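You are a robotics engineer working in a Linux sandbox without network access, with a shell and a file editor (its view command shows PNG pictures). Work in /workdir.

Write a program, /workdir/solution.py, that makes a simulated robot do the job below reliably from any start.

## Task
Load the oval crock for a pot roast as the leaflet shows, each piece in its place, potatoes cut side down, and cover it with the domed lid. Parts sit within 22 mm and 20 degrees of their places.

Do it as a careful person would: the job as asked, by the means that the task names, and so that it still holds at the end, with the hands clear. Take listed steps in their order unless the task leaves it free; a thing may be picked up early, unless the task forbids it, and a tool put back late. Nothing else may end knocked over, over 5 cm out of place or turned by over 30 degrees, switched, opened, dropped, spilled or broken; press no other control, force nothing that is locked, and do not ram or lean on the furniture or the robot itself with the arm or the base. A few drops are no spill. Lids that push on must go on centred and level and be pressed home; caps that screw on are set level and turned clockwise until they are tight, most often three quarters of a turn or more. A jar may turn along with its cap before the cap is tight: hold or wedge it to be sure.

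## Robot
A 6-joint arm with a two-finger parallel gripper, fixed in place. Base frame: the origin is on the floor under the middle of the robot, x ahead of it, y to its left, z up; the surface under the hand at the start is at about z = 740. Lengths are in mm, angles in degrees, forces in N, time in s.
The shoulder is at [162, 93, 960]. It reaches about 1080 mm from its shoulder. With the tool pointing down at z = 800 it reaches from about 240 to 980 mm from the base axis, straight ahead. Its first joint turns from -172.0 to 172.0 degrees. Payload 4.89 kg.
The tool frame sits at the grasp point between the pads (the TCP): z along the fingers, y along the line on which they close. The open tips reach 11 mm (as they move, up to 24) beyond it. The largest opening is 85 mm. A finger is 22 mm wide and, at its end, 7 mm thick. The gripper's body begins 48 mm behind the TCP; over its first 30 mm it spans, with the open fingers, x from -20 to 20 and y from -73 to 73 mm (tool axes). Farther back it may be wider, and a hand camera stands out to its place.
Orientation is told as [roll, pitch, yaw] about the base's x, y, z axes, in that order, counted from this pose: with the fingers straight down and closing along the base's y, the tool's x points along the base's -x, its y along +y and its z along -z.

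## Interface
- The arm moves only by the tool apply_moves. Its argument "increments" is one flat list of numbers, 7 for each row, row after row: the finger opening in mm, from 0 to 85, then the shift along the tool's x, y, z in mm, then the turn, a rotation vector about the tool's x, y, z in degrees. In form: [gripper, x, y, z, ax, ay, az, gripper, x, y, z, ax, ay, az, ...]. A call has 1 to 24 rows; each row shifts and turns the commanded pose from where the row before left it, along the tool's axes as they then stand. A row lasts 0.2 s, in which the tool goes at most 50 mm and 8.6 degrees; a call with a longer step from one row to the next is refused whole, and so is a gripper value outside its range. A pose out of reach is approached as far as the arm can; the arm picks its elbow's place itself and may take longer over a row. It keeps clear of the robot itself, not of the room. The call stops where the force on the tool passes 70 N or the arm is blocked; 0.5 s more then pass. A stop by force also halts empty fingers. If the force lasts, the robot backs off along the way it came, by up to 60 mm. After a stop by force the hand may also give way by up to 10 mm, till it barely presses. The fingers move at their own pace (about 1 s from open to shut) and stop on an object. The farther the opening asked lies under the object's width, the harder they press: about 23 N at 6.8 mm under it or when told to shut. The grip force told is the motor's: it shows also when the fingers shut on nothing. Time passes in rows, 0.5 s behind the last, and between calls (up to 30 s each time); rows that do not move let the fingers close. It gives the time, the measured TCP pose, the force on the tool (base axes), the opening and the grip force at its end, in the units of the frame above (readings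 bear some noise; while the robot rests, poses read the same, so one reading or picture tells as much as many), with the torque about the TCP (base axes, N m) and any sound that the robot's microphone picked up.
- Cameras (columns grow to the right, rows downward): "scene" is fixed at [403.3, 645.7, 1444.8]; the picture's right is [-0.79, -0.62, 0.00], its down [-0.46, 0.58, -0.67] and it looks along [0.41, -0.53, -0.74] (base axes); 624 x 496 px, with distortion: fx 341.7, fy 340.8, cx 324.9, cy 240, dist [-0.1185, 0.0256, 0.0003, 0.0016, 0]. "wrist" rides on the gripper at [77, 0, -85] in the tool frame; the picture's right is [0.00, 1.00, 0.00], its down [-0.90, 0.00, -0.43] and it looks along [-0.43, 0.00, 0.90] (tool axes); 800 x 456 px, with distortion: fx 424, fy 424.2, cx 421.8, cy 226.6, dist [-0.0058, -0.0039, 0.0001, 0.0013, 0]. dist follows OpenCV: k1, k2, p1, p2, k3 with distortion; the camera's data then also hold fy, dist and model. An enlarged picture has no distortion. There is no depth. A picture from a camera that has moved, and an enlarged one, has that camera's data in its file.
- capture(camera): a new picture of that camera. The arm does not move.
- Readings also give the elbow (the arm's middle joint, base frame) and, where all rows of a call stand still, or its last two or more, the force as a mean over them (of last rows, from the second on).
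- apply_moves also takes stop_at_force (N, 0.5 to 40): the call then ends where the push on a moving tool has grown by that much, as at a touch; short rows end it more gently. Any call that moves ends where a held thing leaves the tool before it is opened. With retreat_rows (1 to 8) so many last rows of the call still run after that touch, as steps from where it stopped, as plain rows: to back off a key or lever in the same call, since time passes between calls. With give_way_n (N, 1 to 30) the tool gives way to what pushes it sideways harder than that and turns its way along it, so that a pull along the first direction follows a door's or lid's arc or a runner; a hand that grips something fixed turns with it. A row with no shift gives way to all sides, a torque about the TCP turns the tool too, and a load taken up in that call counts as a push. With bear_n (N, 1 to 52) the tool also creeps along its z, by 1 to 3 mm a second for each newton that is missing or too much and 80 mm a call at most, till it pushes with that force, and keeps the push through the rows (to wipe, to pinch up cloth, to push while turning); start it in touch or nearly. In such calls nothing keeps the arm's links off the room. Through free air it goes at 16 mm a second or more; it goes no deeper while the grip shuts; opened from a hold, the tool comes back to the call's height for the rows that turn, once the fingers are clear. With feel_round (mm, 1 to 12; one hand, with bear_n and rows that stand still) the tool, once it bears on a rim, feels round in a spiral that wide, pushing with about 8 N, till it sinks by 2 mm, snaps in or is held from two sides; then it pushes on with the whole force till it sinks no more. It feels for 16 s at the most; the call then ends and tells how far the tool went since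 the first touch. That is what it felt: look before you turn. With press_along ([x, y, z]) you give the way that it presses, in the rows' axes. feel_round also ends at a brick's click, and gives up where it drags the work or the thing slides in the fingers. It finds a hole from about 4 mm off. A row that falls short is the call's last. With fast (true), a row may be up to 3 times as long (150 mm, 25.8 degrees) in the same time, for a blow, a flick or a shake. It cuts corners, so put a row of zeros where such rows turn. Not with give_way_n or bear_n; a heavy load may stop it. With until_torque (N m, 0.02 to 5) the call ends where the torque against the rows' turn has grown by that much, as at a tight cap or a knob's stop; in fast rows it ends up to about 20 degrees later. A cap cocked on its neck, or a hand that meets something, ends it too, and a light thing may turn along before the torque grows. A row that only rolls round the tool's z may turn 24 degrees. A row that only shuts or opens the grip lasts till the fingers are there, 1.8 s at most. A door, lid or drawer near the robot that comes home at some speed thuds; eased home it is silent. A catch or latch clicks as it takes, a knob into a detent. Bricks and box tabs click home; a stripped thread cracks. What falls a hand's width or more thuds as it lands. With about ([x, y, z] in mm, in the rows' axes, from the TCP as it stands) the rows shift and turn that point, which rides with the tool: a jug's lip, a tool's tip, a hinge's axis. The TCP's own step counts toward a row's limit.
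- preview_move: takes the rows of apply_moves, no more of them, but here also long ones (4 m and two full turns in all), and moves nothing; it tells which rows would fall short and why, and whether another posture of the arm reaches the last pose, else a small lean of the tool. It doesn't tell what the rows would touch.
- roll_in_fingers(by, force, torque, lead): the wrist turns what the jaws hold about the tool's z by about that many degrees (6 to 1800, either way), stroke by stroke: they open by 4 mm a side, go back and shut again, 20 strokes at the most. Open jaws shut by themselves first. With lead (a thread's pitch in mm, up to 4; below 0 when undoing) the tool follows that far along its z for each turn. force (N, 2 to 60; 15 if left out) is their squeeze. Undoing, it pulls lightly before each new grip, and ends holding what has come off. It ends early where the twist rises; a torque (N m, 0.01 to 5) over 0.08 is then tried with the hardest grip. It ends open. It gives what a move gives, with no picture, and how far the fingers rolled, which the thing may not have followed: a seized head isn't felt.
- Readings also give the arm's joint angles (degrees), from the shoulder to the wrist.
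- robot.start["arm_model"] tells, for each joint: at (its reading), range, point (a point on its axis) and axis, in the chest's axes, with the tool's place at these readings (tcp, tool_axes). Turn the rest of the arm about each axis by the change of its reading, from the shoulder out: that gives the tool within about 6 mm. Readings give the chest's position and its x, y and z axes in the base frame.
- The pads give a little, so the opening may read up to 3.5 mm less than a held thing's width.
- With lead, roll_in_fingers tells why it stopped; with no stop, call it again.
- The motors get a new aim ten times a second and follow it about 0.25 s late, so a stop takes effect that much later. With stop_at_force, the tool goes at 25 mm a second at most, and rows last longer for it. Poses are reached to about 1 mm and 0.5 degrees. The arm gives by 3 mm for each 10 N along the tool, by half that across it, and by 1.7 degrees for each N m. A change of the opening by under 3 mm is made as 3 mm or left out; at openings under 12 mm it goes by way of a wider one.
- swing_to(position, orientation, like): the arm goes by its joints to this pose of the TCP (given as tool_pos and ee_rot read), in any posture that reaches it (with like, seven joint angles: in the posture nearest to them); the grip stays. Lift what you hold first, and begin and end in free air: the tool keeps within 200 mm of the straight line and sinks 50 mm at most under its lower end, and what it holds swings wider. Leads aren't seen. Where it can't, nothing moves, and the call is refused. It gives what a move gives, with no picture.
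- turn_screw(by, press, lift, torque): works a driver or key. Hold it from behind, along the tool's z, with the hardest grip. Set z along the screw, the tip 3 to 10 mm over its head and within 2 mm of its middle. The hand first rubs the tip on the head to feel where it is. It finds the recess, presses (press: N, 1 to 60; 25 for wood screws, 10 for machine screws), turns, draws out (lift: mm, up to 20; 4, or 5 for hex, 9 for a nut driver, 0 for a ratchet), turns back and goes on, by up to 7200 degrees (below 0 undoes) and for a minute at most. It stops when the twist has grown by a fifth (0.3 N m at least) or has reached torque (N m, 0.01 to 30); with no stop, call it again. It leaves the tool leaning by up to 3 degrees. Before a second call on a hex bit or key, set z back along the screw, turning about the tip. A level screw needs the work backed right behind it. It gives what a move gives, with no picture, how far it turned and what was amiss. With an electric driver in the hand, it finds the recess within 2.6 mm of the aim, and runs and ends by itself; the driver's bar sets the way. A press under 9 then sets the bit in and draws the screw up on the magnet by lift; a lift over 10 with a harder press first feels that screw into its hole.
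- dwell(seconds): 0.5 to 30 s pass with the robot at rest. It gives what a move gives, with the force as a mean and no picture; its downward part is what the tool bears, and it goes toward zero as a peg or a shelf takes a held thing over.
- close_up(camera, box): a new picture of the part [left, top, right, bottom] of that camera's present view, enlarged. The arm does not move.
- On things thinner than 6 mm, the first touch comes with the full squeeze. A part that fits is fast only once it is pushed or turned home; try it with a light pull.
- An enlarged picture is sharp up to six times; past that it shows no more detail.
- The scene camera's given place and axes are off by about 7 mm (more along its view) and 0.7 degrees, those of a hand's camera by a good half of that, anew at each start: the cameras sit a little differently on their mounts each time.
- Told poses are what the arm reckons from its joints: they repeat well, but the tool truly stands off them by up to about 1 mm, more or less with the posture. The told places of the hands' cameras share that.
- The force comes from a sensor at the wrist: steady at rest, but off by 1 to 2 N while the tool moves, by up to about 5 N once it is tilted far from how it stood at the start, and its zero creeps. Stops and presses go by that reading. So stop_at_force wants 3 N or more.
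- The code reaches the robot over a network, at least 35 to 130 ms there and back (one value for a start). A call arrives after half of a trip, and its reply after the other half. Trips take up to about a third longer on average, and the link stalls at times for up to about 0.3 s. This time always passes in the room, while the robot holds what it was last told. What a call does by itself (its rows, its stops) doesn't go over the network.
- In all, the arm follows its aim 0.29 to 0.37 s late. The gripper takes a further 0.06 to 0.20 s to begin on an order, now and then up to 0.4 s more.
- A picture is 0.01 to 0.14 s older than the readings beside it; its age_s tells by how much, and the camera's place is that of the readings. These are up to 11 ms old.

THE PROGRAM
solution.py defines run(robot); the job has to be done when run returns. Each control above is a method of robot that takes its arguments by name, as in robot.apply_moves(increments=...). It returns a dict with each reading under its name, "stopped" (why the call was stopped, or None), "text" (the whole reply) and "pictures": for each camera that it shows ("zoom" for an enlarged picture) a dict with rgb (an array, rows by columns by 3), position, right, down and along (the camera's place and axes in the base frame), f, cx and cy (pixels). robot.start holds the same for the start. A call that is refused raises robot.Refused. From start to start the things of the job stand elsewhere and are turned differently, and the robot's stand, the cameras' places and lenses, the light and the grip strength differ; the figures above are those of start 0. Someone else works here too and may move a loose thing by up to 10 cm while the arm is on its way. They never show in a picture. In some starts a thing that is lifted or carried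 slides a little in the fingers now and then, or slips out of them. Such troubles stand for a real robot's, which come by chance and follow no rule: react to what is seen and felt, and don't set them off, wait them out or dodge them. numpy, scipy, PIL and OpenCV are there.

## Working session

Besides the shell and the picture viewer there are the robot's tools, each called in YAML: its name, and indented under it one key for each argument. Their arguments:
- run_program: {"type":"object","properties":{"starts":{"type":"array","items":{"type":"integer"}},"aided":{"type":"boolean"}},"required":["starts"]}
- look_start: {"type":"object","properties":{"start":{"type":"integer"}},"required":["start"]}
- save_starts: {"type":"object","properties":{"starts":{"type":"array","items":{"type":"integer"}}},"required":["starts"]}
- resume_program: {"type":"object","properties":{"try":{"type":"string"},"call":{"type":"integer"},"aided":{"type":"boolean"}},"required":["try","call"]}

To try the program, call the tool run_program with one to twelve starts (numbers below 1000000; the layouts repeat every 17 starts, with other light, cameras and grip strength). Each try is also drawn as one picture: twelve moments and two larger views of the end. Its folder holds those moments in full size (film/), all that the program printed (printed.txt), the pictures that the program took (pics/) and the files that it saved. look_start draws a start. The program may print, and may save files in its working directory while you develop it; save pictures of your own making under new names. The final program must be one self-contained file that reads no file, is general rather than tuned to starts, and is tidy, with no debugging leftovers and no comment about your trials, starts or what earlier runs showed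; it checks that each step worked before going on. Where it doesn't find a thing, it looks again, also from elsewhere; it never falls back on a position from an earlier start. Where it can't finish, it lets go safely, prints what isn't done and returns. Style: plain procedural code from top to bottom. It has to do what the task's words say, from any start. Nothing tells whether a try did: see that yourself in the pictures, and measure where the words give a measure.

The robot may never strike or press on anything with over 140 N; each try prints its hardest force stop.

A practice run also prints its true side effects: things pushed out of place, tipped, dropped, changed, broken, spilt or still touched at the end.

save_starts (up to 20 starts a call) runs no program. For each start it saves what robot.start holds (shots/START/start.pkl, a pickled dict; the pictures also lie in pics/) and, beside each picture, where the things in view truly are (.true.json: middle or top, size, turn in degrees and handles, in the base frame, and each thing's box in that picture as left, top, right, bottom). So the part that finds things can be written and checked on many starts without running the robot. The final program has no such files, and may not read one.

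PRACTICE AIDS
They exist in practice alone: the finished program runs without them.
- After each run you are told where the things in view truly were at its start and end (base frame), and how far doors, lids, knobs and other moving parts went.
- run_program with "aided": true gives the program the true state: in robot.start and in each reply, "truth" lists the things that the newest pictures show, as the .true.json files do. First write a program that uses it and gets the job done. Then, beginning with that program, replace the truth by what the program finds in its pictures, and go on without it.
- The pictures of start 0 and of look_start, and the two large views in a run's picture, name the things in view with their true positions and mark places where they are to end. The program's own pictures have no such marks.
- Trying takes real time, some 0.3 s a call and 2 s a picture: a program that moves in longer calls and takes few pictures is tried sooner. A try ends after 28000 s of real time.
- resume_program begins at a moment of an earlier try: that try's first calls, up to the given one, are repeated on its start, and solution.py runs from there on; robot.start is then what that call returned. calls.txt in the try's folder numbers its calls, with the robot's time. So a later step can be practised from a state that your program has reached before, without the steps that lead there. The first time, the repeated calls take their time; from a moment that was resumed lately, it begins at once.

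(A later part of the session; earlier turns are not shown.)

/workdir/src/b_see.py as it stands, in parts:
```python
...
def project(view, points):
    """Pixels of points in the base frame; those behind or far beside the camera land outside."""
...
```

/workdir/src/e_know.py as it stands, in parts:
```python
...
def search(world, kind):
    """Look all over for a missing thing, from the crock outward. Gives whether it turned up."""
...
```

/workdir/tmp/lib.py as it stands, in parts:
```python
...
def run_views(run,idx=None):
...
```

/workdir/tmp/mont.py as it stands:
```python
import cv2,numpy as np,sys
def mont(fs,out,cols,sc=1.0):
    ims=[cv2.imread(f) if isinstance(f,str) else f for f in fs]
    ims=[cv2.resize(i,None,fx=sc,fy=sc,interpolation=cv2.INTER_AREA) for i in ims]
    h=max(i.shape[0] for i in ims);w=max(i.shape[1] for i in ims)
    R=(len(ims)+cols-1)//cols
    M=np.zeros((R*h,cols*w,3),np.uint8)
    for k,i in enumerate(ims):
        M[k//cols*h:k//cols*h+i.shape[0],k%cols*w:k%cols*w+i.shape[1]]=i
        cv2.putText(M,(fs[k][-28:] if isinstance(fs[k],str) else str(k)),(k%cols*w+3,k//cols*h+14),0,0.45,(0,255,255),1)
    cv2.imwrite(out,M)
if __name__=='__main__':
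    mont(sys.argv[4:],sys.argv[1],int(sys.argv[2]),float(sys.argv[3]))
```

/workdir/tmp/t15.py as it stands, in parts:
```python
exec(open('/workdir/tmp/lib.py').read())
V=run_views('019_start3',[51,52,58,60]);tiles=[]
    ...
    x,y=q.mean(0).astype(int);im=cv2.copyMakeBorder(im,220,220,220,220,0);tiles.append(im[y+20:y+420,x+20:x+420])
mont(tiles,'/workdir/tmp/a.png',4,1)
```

run_program:
  starts: [0,1,4,8,13,16]
  aided: true

```text
start 0: the program ran to its end; ended at 429 s after 206 calls; force stops 0; side effects: none; picture: runs/024_start0/film.png
truly, at the start (base frame, mm): oval crock middle [777.0, 312.0, 776.0], turned -93.0 degrees; tied roast middle [534.0, 322.0, 779.0], turned -85.0 degrees; domed lid middle [711.0, 714.0, 783.0], turned -84.0 degrees; onion slice middle [859.0, -8.0, 758.0], turned -100.0 degrees; onion slice middle [695.0, 18.0, 758.0], turned -95.0 degrees; onion slice middle [1015.0, -30.0, 748.0], turned -99.0 degrees; potato half middle [629.0, -278.0, 751.0], turned -153.0 degrees; potato half middle [509.0, 130.0, 751.0], turned 77.0 degrees; potato half middle [769.0, -80.0, 761.0], turned 97.0 degrees; potato half middle [535.0, -252.0, 761.0], turned -146.0 degrees; potato half middle [692.0, -207.0, 761.0], turned 17.0 degrees; potato half middle [626.0, -68.0, 761.0], turned -89.0 degrees; carrot slice middle [468.0, -107.0, 750.0], turned 24.0 degrees; carrot slice middle [488.0, -188.0, 750.0], turned -67.0 degrees; carrot slice middle [866.0, -213.0, 760.0], turned 173.0 degrees; carrot slice middle [700.0, -64.0, 760.0], turned -91.0 degrees
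truly, at the end (base frame, mm): oval crock middle [777.0, 312.0, 776.0], turned -93.0 degrees; tied roast middle [534.0, 322.0, 779.0], turned -85.0 degrees; domed lid middle [711.0, 714.0, 783.0], turned -84.0 degrees; onion slice middle [799.0, 229.0, 754.0], turned -85.0 degrees; onion slice middle [695.0, 18.0, 758.0], turned -92.0 degrees; onion slice middle [1016.0, -31.0, 748.0], turned -99.0 degrees; potato half middle [664.0, -164.0, 761.0], turned -134.0 degrees; potato half middle [790.0, 312.0, 757.0], turned 75.0 degrees; potato half middle [767.0, -71.0, 761.0], turned 97.0 degrees; potato half middle [549.0, -203.0, 761.0], turned -140.0 degrees; potato half middle [720.0, 327.0, 757.0], turned 2.0 degrees; potato half middle [771.0, 134.0, 821.0], turned -106.0 degrees; carrot slice middle [467.0, -107.0, 750.0], turned 21.0 degrees; carrot slice middle [679.0, 317.0, 756.0], turned -81.0 degrees; carrot slice middle [862.0, 340.0, 756.0], turned -151.0 degrees; carrot slice middle [704.0, 78.0, 756.0], turned -9.0 degrees
The crock is loaded and covered.
t=429 cpu=46 calls=206 {'pick False': 1, 'PUT FAILED': 17, 'TRAVEL FAILED': 17}

start 1: the program ran to its end; ended at 394 s after 183 calls; force stops 0; side effects: none; picture: runs/024_start1/film.png
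truly, at the start (base frame, mm): oval crock middle [830.0, 392.0, 776.0], turned -90.0 degrees; tied roast middle [576.0, 432.0, 779.0], turned -90.0 degrees; domed lid middle [759.0, 787.0, 783.0], turned -84.0 degrees; onion slice middle [909.0, 92.0, 758.0], turned -100.0 degrees; onion slice middle [964.0, -14.0, 755.0], turned 133.0 degrees; onion slice middle [960.0, -117.0, 755.0], turned 19.0 degrees; potato half middle [587.0, 153.0, 760.0], turned 36.0 degrees; potato half middle [595.0, 74.0, 761.0], turned -175.0 degrees; potato half middle [521.0, -80.0, 751.0], turned 77.0 degrees; potato half middle [752.0, -126.0, 761.0], turned 51.0 degrees; potato half middle [661.0, -41.0, 761.0], turned 171.0 degrees; potato half middle [676.0, 32.0, 761.0], turned -89.0 degrees; carrot slice middle [600.0, -194.0, 750.0], turned 163.0 degrees; carrot slice middle [815.0, -80.0, 760.0], turned 120.0 degrees; carrot slice middle [633.0, 302.0, 756.0], turned 58.0 degrees; carrot slice middle [750.0, 36.0, 760.0], turned -91.0 degrees
truly, at the end (base frame, mm): oval crock middle [830.0, 392.0, 776.0], turned -90.0 degrees; tied roast middle [576.0, 432.0, 779.0], turned -90.0 degrees; domed lid middle [759.0, 787.0, 783.0], turned -84.0 degrees; onion slice middle [902.0, 122.0, 768.0], turned -100.0 degrees; onion slice middle [908.0, 166.0, 754.0], turned 133.0 degrees; onion slice middle [876.0, 313.0, 754.0], turned -44.0 degrees; potato half middle [697.0, 213.0, 751.0], turned -144.0 degrees; potato half middle [876.0, 377.0, 757.0], turned 112.0 degrees; potato half middle [675.0, -99.0, 761.0], turned 51.0 degrees; potato half middle [702.0, -3.0, 761.0], turned 171.0 degrees; potato half middle [706.0, 247.0, 752.0], turned -11.0 degrees; carrot slice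 middle [600.0, -194.0, 750.0], turned 163.0 degrees; carrot slice middle [815.0, -79.0, 760.0], turned 121.0 degrees; carrot slice middle [635.0, 301.0, 756.0], turned 44.0 degrees; celery piece middle [820.0, 268.0, 754.0], turned 84.0 degrees; celery piece middle [835.0, 358.0, 754.0], turned 16.0 degrees
The crock is loaded and covered.
t=394 cpu=45 calls=183 {'pick False': 1, 'PUT FAILED': 16, 'TRAVEL FAILED': 16}

start 4: the program ran to its end; ended at 405 s after 200 calls; force stops 0; side effects: none; picture: runs/024_start4/film.png
truly, at the start (base frame, mm): oval crock middle [742.0, 359.0, 776.0], turned -91.0 degrees; tied roast middle [488.0, 333.0, 779.0], turned -96.0 degrees; domed lid middle [640.0, 736.0, 783.0], turned -88.0 degrees; onion slice middle [809.0, 42.0, 758.0], turned -100.0 degrees; onion slice middle [753.0, -252.0, 748.0], turned 51.0 degrees; onion slice middle [981.0, -218.0, 748.0], turned -55.0 degrees; potato half middle [481.0, 10.0, 761.0], turned 95.0 degrees; potato half middle [582.0, 66.0, 761.0], turned -85.0 degrees; potato half middle [650.0, -259.0, 751.0], turned -59.0 degrees; potato half middle [715.0, -99.0, 761.0], turned -160.0 degrees; potato half middle [488.0, 195.0, 761.0], turned 124.0 degrees; potato half middle [576.0, -18.0, 761.0], turned -89.0 degrees; carrot slice middle [987.0, 51.0, 750.0], turned -32.0 degrees; carrot slice middle [475.0, -196.0, 760.0], turned 105.0 degrees; carrot slice middle [583.0, -234.0, 750.0], turned -175.0 degrees; carrot slice middle [650.0, -14.0, 760.0], turned -91.0 degrees
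truly, at the end (base frame, mm): oval crock middle [742.0, 359.0, 776.0], turned -91.0 degrees; tied roast middle [488.0, 333.0, 779.0], turned -96.0 degrees; domed lid middle [640.0, 736.0, 783.0], turned -88.0 degrees; onion slice middle [770.0, 188.0, 818.0], turned -87.0 degrees; onion slice middle [750.0, -40.0, 758.0], turned 74.0 degrees; onion slice middle [907.0, -39.0, 748.0], turned -42.0 degrees; potato half middle [520.0, 88.0, 761.0], turned 99.0 degrees; potato half middle [594.0, 77.0, 761.0], turned -86.0 degrees; potato half middle [658.0, -116.0, 770.0], turned -34.0 degrees; potato half middle [862.0, 169.0, 752.0], turned -17.0 degrees; potato half middle [545.0, 228.0, 757.0], turned 109.0 degrees; potato half middle [667.0, 381.0, 757.0], turned -113.0 degrees; carrot slice middle [723.0, 267.0, 756.0], turned -16.0 degrees; carrot slice middle [574.0, -23.0, 760.0], turned 126.0 degrees; carrot slice middle [593.0, -216.0, 755.0], turned -169.0 degrees; carrot slice middle [650.0, -15.0, 760.0], turned -91.0 degrees
The crock is loaded and covered.
t=405 cpu=52 calls=200 {'pick False': 1, 'PUT FAILED': 17, 'TRAVEL FAILED': 17}

start 8: the program ran to its end; ended at 415 s after 210 calls; force stops 0; side effects: none; picture: runs/024_start8/film.png
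truly, at the start (base frame, mm): oval crock middle [591.0, 5.0, 776.0], turned -89.0 degrees; tied roast middle [335.0, -8.0, 779.0], turned -87.0 degrees; domed lid middle [511.0, 391.0, 783.0], turned -91.0 degrees; onion slice middle [659.0, -308.0, 758.0], turned -100.0 degrees; onion slice middle [859.0, -384.0, 748.0], turned 100.0 degrees; onion slice middle [666.0, -545.0, 758.0], turned 94.0 degrees; potato half middle [493.0, -303.0, 761.0], turned -89.0 degrees; potato half middle [298.0, -432.0, 758.0], turned -41.0 degrees; potato half middle [390.0, -212.0, 751.0], turned -10.0 degrees; potato half middle [584.0, -304.0, 761.0], turned 155.0 degrees; potato half middle [292.0, -181.0, 751.0], turned -68.0 degrees; potato half middle [426.0, -368.0, 761.0], turned -89.0 degrees; carrot slice middle [282.0, -360.0, 750.0], turned 83.0 degrees; carrot slice middle [314.0, -580.0, 750.0], turned 27.0 degrees; carrot slice middle [740.0, -311.0, 750.0], turned -153.0 degrees; carrot slice middle [500.0, -364.0, 760.0], turned -91.0 degrees
truly, at the end (base frame, mm): oval crock middle [591.0, 5.0, 776.0], turned -89.0 degrees; tied roast middle [335.0, -8.0, 779.0], turned -87.0 degrees; domed lid middle [511.0, 391.0, 783.0], turned -91.0 degrees; onion slice middle [647.0, -240.0, 755.0], turned -93.0 degrees; onion slice middle [852.0, -375.0, 748.0], turned 93.0 degrees; onion slice middle [660.0, -505.0, 758.0], turned 100.0 degrees; potato half middle [494.0, -299.0, 761.0], turned -88.0 degrees; potato half middle [619.0, -108.0, 757.0], turned 38.0 degrees; potato half middle [468.0, -132.0, 751.0], turned 40.0 degrees; potato half middle [583.0, -303.0, 761.0], turned 150.0 degrees; potato half middle [291.0, -181.0, 751.0], turned -69.0 degrees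; potato half middle [583.0, -29.0, 757.0], turned -50.0 degrees; carrot slice middle [359.0, -223.0, 750.0], turned 89.0 degrees; carrot slice middle [566.0, -237.0, 750.0], turned -121.0 degrees; carrot slice middle [739.0, -312.0, 750.0], turned -156.0 degrees; carrot slice middle [479.0, -227.0, 756.0], turned -172.0 degrees
The crock is loaded and covered.
t=415 cpu=49 calls=210 {'PUT FAILED': 18, 'TRAVEL FAILED': 18, 'left the tool': 3}

start 13: the program ran to its end; ended at 416 s after 202 calls; force stops 0; side effects: none; picture: runs/024_start13/film.png
truly, at the start (base frame, mm): oval crock middle [823.0, 399.0, 776.0], turned -88.0 degrees; tied roast middle [590.0, 402.0, 779.0], turned -85.0 degrees; domed lid middle [734.0, 813.0, 783.0], turned -81.0 degrees; onion slice middle [909.0, 92.0, 758.0], turned -100.0 degrees; onion slice middle [906.0, -5.0, 758.0], turned -92.0 degrees; onion slice middle [946.0, -89.0, 758.0], turned 39.0 degrees; potato half middle [506.0, -97.0, 751.0], turned 59.0 degrees; potato half middle [522.0, 155.0, 751.0], turned -117.0 degrees; potato half middle [853.0, -166.0, 758.0], turned 55.0 degrees; potato half middle [675.0, -60.0, 761.0], turned -139.0 degrees; potato half middle [606.0, 69.0, 761.0], turned 112.0 degrees; potato half middle [676.0, 32.0, 761.0], turned -89.0 degrees; carrot slice middle [842.0, 3.0, 760.0], turned -97.0 degrees; carrot slice middle [658.0, -193.0, 750.0], turned 171.0 degrees; carrot slice middle [800.0, 63.0, 760.0], turned -160.0 degrees; carrot slice middle [750.0, 36.0, 760.0], turned -91.0 degrees
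truly, at the end (base frame, mm): oval crock middle [823.0, 399.0, 776.0], turned -88.0 degrees; tied roast middle [590.0, 402.0, 779.0], turned -85.0 degrees; domed lid middle [734.0, 813.0, 783.0], turned -81.0 degrees; onion slice middle [909.0, 92.0, 758.0], turned -100.0 degrees; onion slice middle [897.0, 81.0, 774.0], turned -80.0 degrees; onion slice middle [946.0, -89.0, 758.0], turned 40.0 degrees; potato half middle [677.0, 116.0, 761.0], turned 80.0 degrees; potato half middle [522.0, 154.0, 751.0], turned -116.0 degrees; potato half middle [872.0, -17.0, 761.0], turned 59.0 degrees; potato half middle [709.0, 86.0, 761.0], turned -156.0 degrees; potato half middle [663.0, 165.0, 757.0], turned 121.0 degrees; potato half middle [761.0, 464.0, 757.0], turned -108.0 degrees; carrot slice middle [692.0, 58.0, 767.0], turned 160.0 degrees; carrot slice middle [885.0, 308.0, 756.0], turned -157.0 degrees; celery piece middle [603.0, 95.0, 758.0], turned -6.0 degrees; butter pat middle [802.0, 212.0, 815.0], turned -97.0 degrees
The crock is loaded and covered.
t=416 cpu=48 calls=202 {'pick False': 1, 'PUT FAILED': 17, 'TRAVEL FAILED': 17, 'left the tool': 3}

start 16: the program ran to its end; ended at 416 s after 198 calls; force stops 0; side effects: none; picture: runs/024_start16/film.png
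truly, at the start (base frame, mm): oval crock middle [904.0, -128.0, 776.0], turned -135.0 degrees; tied roast middle [745.0, 53.0, 779.0], turned -141.0 degrees; domed lid middle [1116.0, 194.0, 783.0], turned -139.0 degrees; onion slice middle [743.0, -401.0, 758.0], turned -145.0 degrees; onion slice middle [693.0, -502.0, 758.0], turned 102.0 degrees; onion slice middle [814.0, -514.0, 748.0], turned 18.0 degrees; potato half middle [643.0, -64.0, 758.0], turned 69.0 degrees; potato half middle [410.0, -270.0, 761.0], turned 143.0 degrees; potato half middle [496.0, -101.0, 751.0], turned 167.0 degrees; potato half middle [415.0, -466.0, 751.0], turned -142.0 degrees; potato half middle [457.0, -315.0, 761.0], turned -119.0 degrees; potato half middle [536.0, -279.0, 761.0], turned -134.0 degrees; carrot slice middle [545.0, -61.0, 750.0], turned 133.0 degrees; carrot slice middle [285.0, -319.0, 750.0], turned -47.0 degrees; carrot slice middle [604.0, -150.0, 750.0], turned 54.0 degrees; carrot slice middle [591.0, -328.0, 760.0], turned -136.0 degrees
truly, at the end (base frame, mm): oval crock middle [904.0, -128.0, 776.0], turned -135.0 degrees; tied roast middle [745.0, 53.0, 779.0], turned -141.0 degrees; domed lid middle [1116.0, 194.0, 783.0], turned -139.0 degrees; onion slice middle [852.0, -187.0, 766.0], turned -120.0 degrees; onion slice middle [896.0, -148.0, 754.0], turned 133.0 degrees; onion slice middle [957.0, -88.0, 767.0], turned 44.0 degrees; potato half middle [937.0, -104.0, 757.0], turned 32.0 degrees; potato half middle [702.0, -226.0, 751.0], turned 144.0 degrees; potato half middle [538.0, -95.0, 756.0], turned 160.0 degrees; potato half middle [493.0, -395.0, 761.0], turned -136.0 degrees; potato half middle [639.0, -222.0, 761.0],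 turned -99.0 degrees; potato half middle [646.0, -267.0, 761.0], turned -143.0 degrees; carrot slice middle [545.0, -60.0, 750.0], turned 134.0 degrees; carrot slice middle [286.0, -318.0, 750.0], turned -43.0 degrees; carrot slice middle [879.0, -43.0, 756.0], turned -42.0 degrees; carrot slice middle [636.0, -306.0, 766.0], turned 169.0 degrees
The crock is loaded and covered.
t=416 cpu=51 calls=198 {'pick False': 1, 'PUT FAILED': 17, 'TRAVEL FAILED': 17}
```

```bash
cd /workdir; for s in 0 1 4 8 13 16; do grep LANDED runs/024_start$s/log.txt | sed "s/^\[[0-9 ]*\] LANDED/$s/" ; done > tmp/o1.txt; wc -l tmp/o1.txt; grep -v "tilt 0 \|tilt 1 " tmp/o1.txt | tr -s ' ' | sort -k2,2 | cut -c1-110; python3 - <<'EOF'
import re
for l in open('/workdir/tmp/o1.txt'):
    m=re.search(r'uvz \[\s*(\S+)\s+(\S+)\s+(\S+)',l)
    if m and re.search('tilt [01] ',l):
        u,v=float(m[1]),float(m[2]); r=((u/178)**2+(v/149)**2)**.5
        if .8<r<1.15 or (abs(v)<65 and 150<abs(u)<235): print('near',' '.join(l.split())[:90])
EOF
```

```text
102 tmp/o1.txt
0 butter pic 39 unseen
1 butter pic 36 unseen
1 butter pic 38 unseen
13 butter pic 39 unseen
13 butter pic 41 unseen
16 butter pic 38 unseen
16 butter pic 40 unseen
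4 butter pic 40 unseen
8 butter pic 39 unseen
8 butter pic 41 unseen
0 carrot pic 29 h 99 went 17 uvz [-238.3 48.5 15.9] tilt 90 [31.0, 31.0, 20.0]
1 carrot pic 30 h 107 went 33 uvz [-94.6 193.7 15.9] tilt 25 [31.0, 31.0, 20.0]
13 carrot pic 31 h 102 went 50 uvz [-94.2 -6.8 15.9] tilt 180 [31.0, 31.0, 20.0]
13 carrot pic 33 h 41 went 46 uvz [-337.1 138.5 26.9] tilt 35 [31.0, 31.0, 20.0]
16 carrot pic 28 h 52 went 16 uvz [-315.6 60.7 25.8] tilt 90 [31.0, 31.0, 20.0]
4 carrot pic 27 h 53 went 36 uvz [-577.1 140. 14.8] tilt 24 [31.0, 31.0, 20.0]
8 carrot pic 29 h 98 went 15 uvz [-227.7 89.7 15.9] tilt 90 [31.0, 31.0, 20.0]
8 carrot pic 31 h 100 went 53 uvz [-241.7 27.9 9.9] tilt 180 [31.0, 31.0, 20.0]
0 celery pic 35 unseen
0 celery pic 37 unseen
1 celery pic 32 unseen
1 celery pic 34 unseen
13 celery pic 35 unseen
13 celery pic 37 unseen
16 celery pic 34 unseen
16 celery pic 36 unseen
4 celery pic 35 unseen
4 celery pic 37 unseen
8 celery pic 35 unseen
8 celery pic 37 unseen
0 herbs pic 42 unseen
1 herbs pic 40 unseen
13 herbs pic 43 unseen
16 herbs pic 42 unseen
4 herbs pic 42 unseen
8 herbs pic 43 unseen
1 onion pic 42 h 101 went 36 uvz [-77.9 -47. 13.9] tilt 180 [55.0, 55.0, 16.0]
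1 onion pic 44 h 100 went 19 uvz [-233.2 -82.1 14.9] tilt 16 [55.0, 55.0, 16.0]
1 onion pic 46 h 104 went 20 uvz [-224.2 -81.9 13.9] tilt 13 [55.0, 55.0, 16.0]
16 onion pic 46 h 73 went 17 uvz [-77.7 -4.4 25.9] tilt 27 [55.0, 55.0, 16.0]
16 onion pic 48 h 43 went 7 uvz [66.6 -6.4 27. ] tilt 30 [55.0, 55.0, 16.0]
8 onion pic 49 h 97 went 14 uvz [-245.9 -53.1 14.9] tilt 15 [55.0, 55.0, 16.0]
1 potato pic 21 h 60 went 35 uvz [-392.4 126.8 28.8] tilt 27 [41.0, 41.0, 23.0]
1 potato pic 23 h 98 went 41 uvz [-147.2 121.6 11.9] tilt 164 [41.0, 41.0, 23.0]
13 potato pic 21 h 62 went 24 uvz [-420.8 -29.7 31.9] tilt 39 [41.0, 41.0, 23.0]
13 potato pic 25 h 90 went 19 uvz [-230.5 165.2 16.9] tilt 16 [41.0, 41.0, 23.0]
16 potato pic 15 h 53 went 16 uvz [-238.3 281.1 15.8] tilt 15 [41.0, 41.0, 23.0]
4 potato pic 17 h 99 went 82 uvz [-188. -123. 11.9] tilt 164 [41.0, 41.0, 23.0]
4 potato pic 19 h 57 went 27 uvz [-476.1 76.5 29.8] tilt 32 [41.0, 41.0, 23.0]
4 potato pic 25 h 93 went 13 uvz [-133.9 194.9 16.8] tilt 17 [41.0, 41.0, 23.0]
near 0 potato pic 21 h 99 went 22 uvz [-177.9 -4.8 80.9] tilt 0 [41.0, 41.0, 23.0]
near 4 onion pic 46 h 97 went 35 uvz [-170.4 -30.7 77.9] tilt 0 [55.0, 55.0, 16.0]
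near 8 potato pic 25 h 98 went 17 uvz [-135.1 124.2 10.9] tilt 0 [41.0, 41.0, 23.0]
```

```bash
cd /workdir; cat > tmp/t16.py <<'EOF'
exec(open('/workdir/tmp/lib.py').read())
import re
ims=[]
for l in open('/workdir/tmp/o1.txt'):
    s,k,_,p=l.split()[:4]
    if eval(sys.argv[1]):
        v=run_views(f'024_start{s}',[int(p)])[int(p)]
        im=np.clip(v['rgb'][:,:,::-1]*1.3,0,255).astype(np.uint8)[50:350,272:572].copy()
        cv2.putText(im,f'{s} {k} {p}',(4,16),0,.55,(0,255,255),1);ims.append(im)
mont(ims,'/workdir/tmp/a.png',int(sys.argv[2]),float(sys.argv[3]))
EOF
python3 tmp/t16.py "'unseen' in l or 'tilt 90' in l or 'tilt 164' in l or 'tilt 39' in l" 7 .72
```

```text
(no output)
```

View /workdir/tmp/a.png

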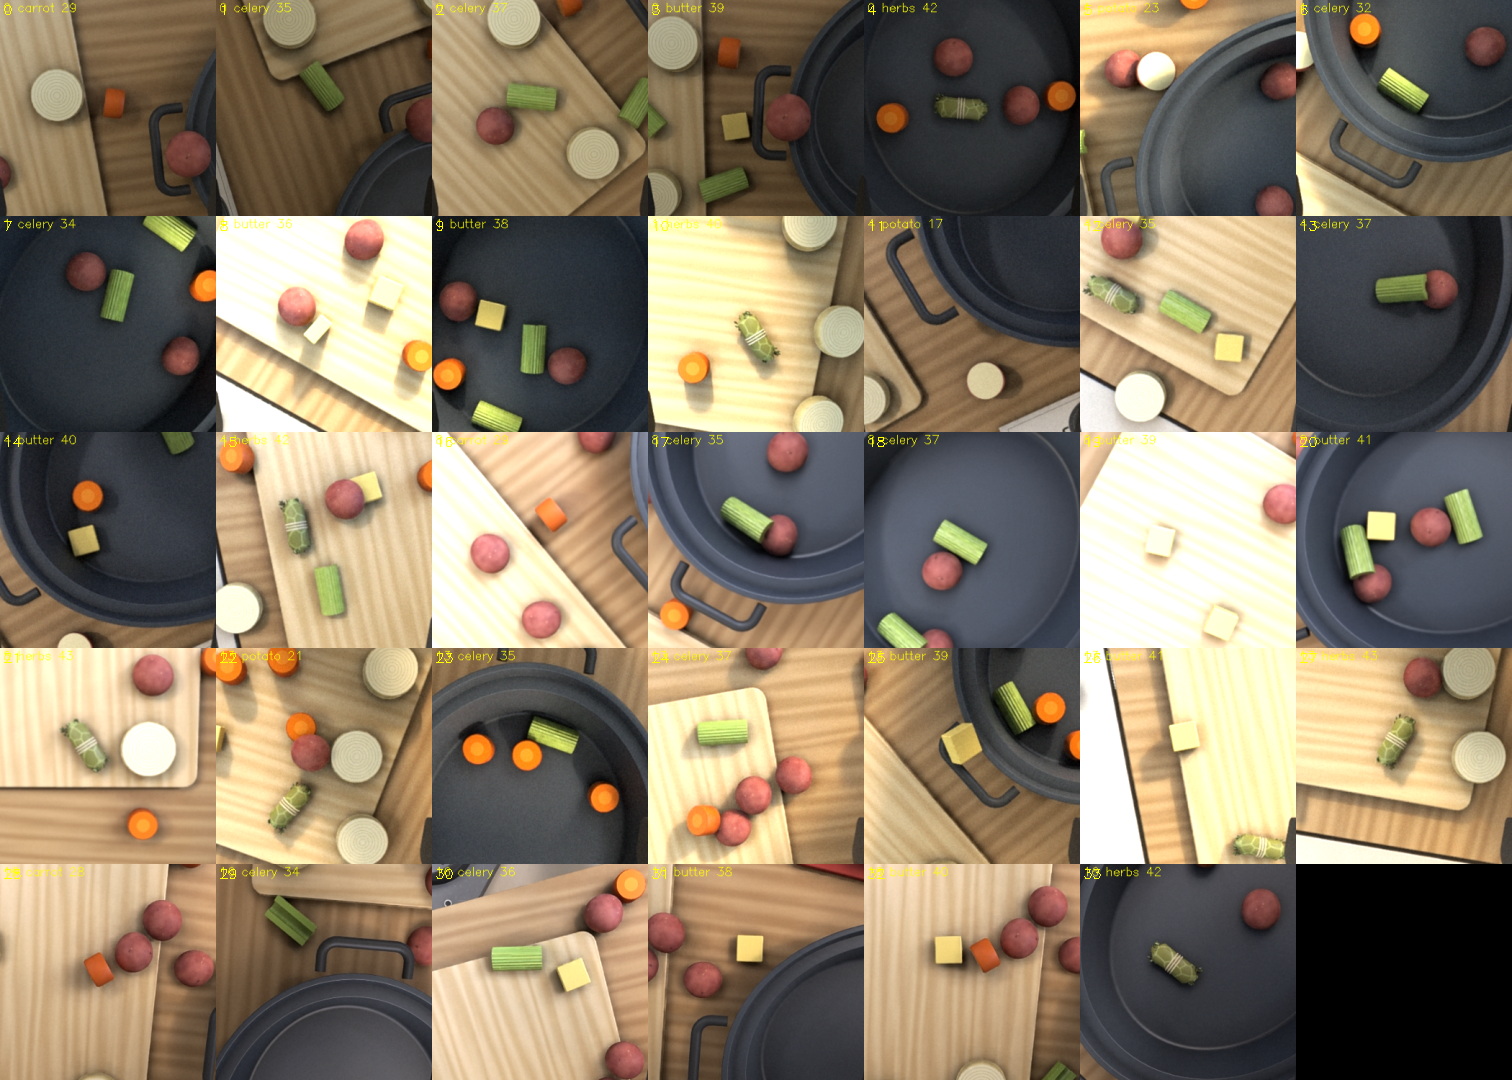

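```bash
cd /workdir; cat > tmp/t17.py <<'EOF'
exec(open('/workdir/tmp/lib.py').read())
np.set_printoptions(precision=2)
for s,p,k in ((1,23,'potato'),(4,17,'potato'),(4,40,'potato'),(0,29,'carrot'),(8,29,'carrot'),(16,28,'carrot')):
    v=run_views(f'024_start{s}',[p])[p]
    for x in v['shot']['truth']:
        if k in x['name'] and x['tilt']>80 or 'onion' in x['name']:
            q=project(v,np.array(x['centre'])+(0,0,8)).astype(int)
            if 10<q[0]<790 and 10<q[1]<446:
                print(s,p,x['name'],x['tilt'],v['channels'][q[1]-5:q[1]+5,q[0]-5:q[0]+5].mean((0,1)),v['rgb'][q[1],q[0]])
                if 'potato' in x['name']: print(v['channels'][q[1],q[0]-32:q[0]-14:2].T, v['channels'][q[1],q[0]+14:q[0]+32:2].T,sep='\n')
v=run_views('024_start16',[34])[34];print(v['channels'][50+70:50+90,272+95:272+115].mean((0,1)))
v=run_views('024_start1',[36])[36];print(v['channels'][50+152:50+160,272+137:272+143].mean((0,1)),v['channels'][50+100:50+110,272+230:272+240].mean((0,1)))
EOF
python3 tmp/t17.py; cat tmp/t6.py | head -30; cat tmp/t7.py
```

```text
1 23 onion slice 0 [0.   0.07 4.08] [59 57 52]
1 23 potato half 164 [-0.15  0.17  5.49] [255 255 200]
[[ 0.41  0.37  0.38  0.43  0.31  0.04 -0.11 -0.13 -0.13]
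 [ 0.3   0.29  0.3   0.36  0.36  0.24  0.17  0.16  0.16]
 [ 4.41  4.21  4.04  3.97  4.52  5.22  5.48  5.5   5.5 ]]
[[-0.16 -0.14 -0.14 -0.14 -0.14 -0.13 -0.12 -0.08  0.01]
 [ 0.25  0.25  0.26  0.26  0.27  0.27  0.26  0.26  0.33]
 [ 5.43  5.4   5.38  5.36  5.34  5.31  5.28  5.22  4.87]]
4 17 onion slice 0 [-0.06  0.15  5.01] [172 163 140]
4 17 potato half 164 [-0.09  0.2   5.04] [163 151 119]
[[ 0.02  0.08  0.02 -0.05 -0.08 -0.09 -0.09 -0.1  -0.09]
 [ 0.34  0.32  0.24  0.2   0.2   0.2   0.2   0.2   0.2 ]
 [ 4.38  4.42  4.8   5.04  5.05  5.06  5.05  5.05  5.05]]
[[-0.09 -0.08 -0.08 -0.03  0.11  0.27  0.15  0.04 -0.  ]
 [ 0.21  0.21  0.21  0.21  0.25  0.33  0.36  0.36  0.35]
 [ 5.03  5.03  5.02  4.99  4.69  4.09  3.66  3.59  3.71]]
4 40 onion slice 0 [ 0.01 -0.06  4.43] [75 79 83]
4 40 potato half 164 [-0.09  0.2   5.13] [181 170 131]
[[ 0.03  0.07  0.07 -0.01 -0.06 -0.09 -0.08 -0.08 -0.09]
 [ 0.32  0.32  0.3   0.21  0.19  0.19  0.19  0.19  0.19]
 [ 4.54  4.5   4.6   5.01  5.15  5.15  5.15  5.15  5.15]]
[[-0.09 -0.08 -0.08  0.01  0.2   0.33  0.11  0.05  0.03]
 [ 0.21  0.21  0.21  0.22  0.29  0.4   0.4   0.36  0.34]
 [ 5.11  5.11  5.11  4.99  4.49  3.81  3.61  3.62  3.74]]
0 29 onion slice 0 [-0.09  0.19  4.82] [134 125 102]
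0 29 onion slice 0 [-0.09  0.15  4.94] [144 140 119]
0 29 carrot slice 90 [0.2  0.9  4.13] [118  56  23]
8 29 onion slice 0 [-0.05  0.1   5.47] [249 240 216]
8 29 carrot slice 90 [0.22 0.76 4.87] [232 121  62]
16 28 onion slice 0 [-0.04  0.16  5.02] [163 150 128]
16 28 onion slice 0 [-0.05  0.16  5.02] [164 153 131]
16 28 carrot slice 90 [0.29 0.81 4.46] [163  78  38]
[-0.55  0.43  4.08]
[-0.22  0.26  5.46] [-0.26  0.29  5.44]
# offline: plan the whole sequence on the fitted layouts
exec(open('/workdir/tmp/lib.py').read())
F=pickle.load(open('tmp/fits.pkl','rb'))
for s in ([int(a) for a in sys.argv[1:]] or STARTS):
    t0=time.time()
    mount,th=F[s]
    w={'things':[dict(t,views=[]) for t in th],'failed':[],'held':None}
    w['crock']=all_of(w,'crock')[0];mark_work_area(w)
    for t in w['things']:
        if t['kind'] in COLOURS:
            g=ground_for(w,t['kind']);L=levels_under(t,g,.95)
            if np.ptp(L)<3: t.update(set_on(new_thing(t['kind'],t['centre'],heading(t['axes'])),L.max()))
    out=[]
    for kind in STEPS:
        for k in range(12):
            places,pieces=work_left(w,kind)
            if not places:break
            pieces.sort(key=lambda p:(not p.get('staged'),-np.linalg.norm(p['centre']-SHOULDER)))
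            p=pieces[0];pl=plan_move(w,p,places)
            forget(w,p)
            if pl is None: out.append('%s:NONE%s'%(kind,p['centre']));w['things'].append(places[0]);continue
            g,r=HOLDS[pl['grip']],HOLDS[pl['release']]
            out.append('%s%s %.0f(%d,%d>%d,%d)'%(kind[:2],'*'*pl['staging'],pl['cost'],g[0],g[1],r[0],r[1]))
            w['things'].append(dict(pl['target'],staged=pl['staging']))
    print(s,' '.join(out),'%.0fs'%(time.time()-t0))
# offline: the survey's computing part on stored views
exec(open('/workdir/tmp/lib.py').read())
ex=pickle.load(open('tmp/extra_truth.pkl','rb'))
for s in ([int(a) for a in sys.argv[1:]] or STARTS):
    t0=time.time()
    T,vs,mount=load(s)
    q=[vs[0],vs[1],vs[2],vs[4],vs[3],vs[4],vs[5]]+vs[6:]
    q=[dict(v) for v in q]
    def snap(w): return q.pop(0)
    def travel(*a,**k): return True
    def look_at(w,*a,**k): return snap(w)
    w={'things':[],'failed':[],'held':None,'mount':mount}
    survey(w)
    E={}
    for t in w['things']:
        L=[x for x in T+ex[s] if t['kind'][:4] in x['name']]
        if L:
            x=min(L,key=lambda x:np.linalg.norm(np.array(x['centre'])-t['centre']));e=t['centre']-x['centre']
            if 'tilt' in x: E.setdefault(t['kind'],[]).append((np.hypot(*e[:2]),abs(e[2]),abs(angle_of(t['axes'][2,2])-x['tilt']),1-t['quality']))
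            elif np.hypot(*e[:2])>12 or t['quality']<.9 or t['axes'][2,2]<.99: print('  ',t['kind'],t['centre'],'off %.0f t%.0f q%.2f'%(np.hypot(*e[:2]),angle_of(t['axes'][2,2]),t['quality']))
    print(s,missing(w),len(w['things']),' '.join('%s %.1f/%.0f/%.0f/%.2f'%(k[:3],*np.max(v,0)[:3],1-np.max(v,0)[3]) for k,v in E.items()),'%.0fs'%(time.time()-t0))
```

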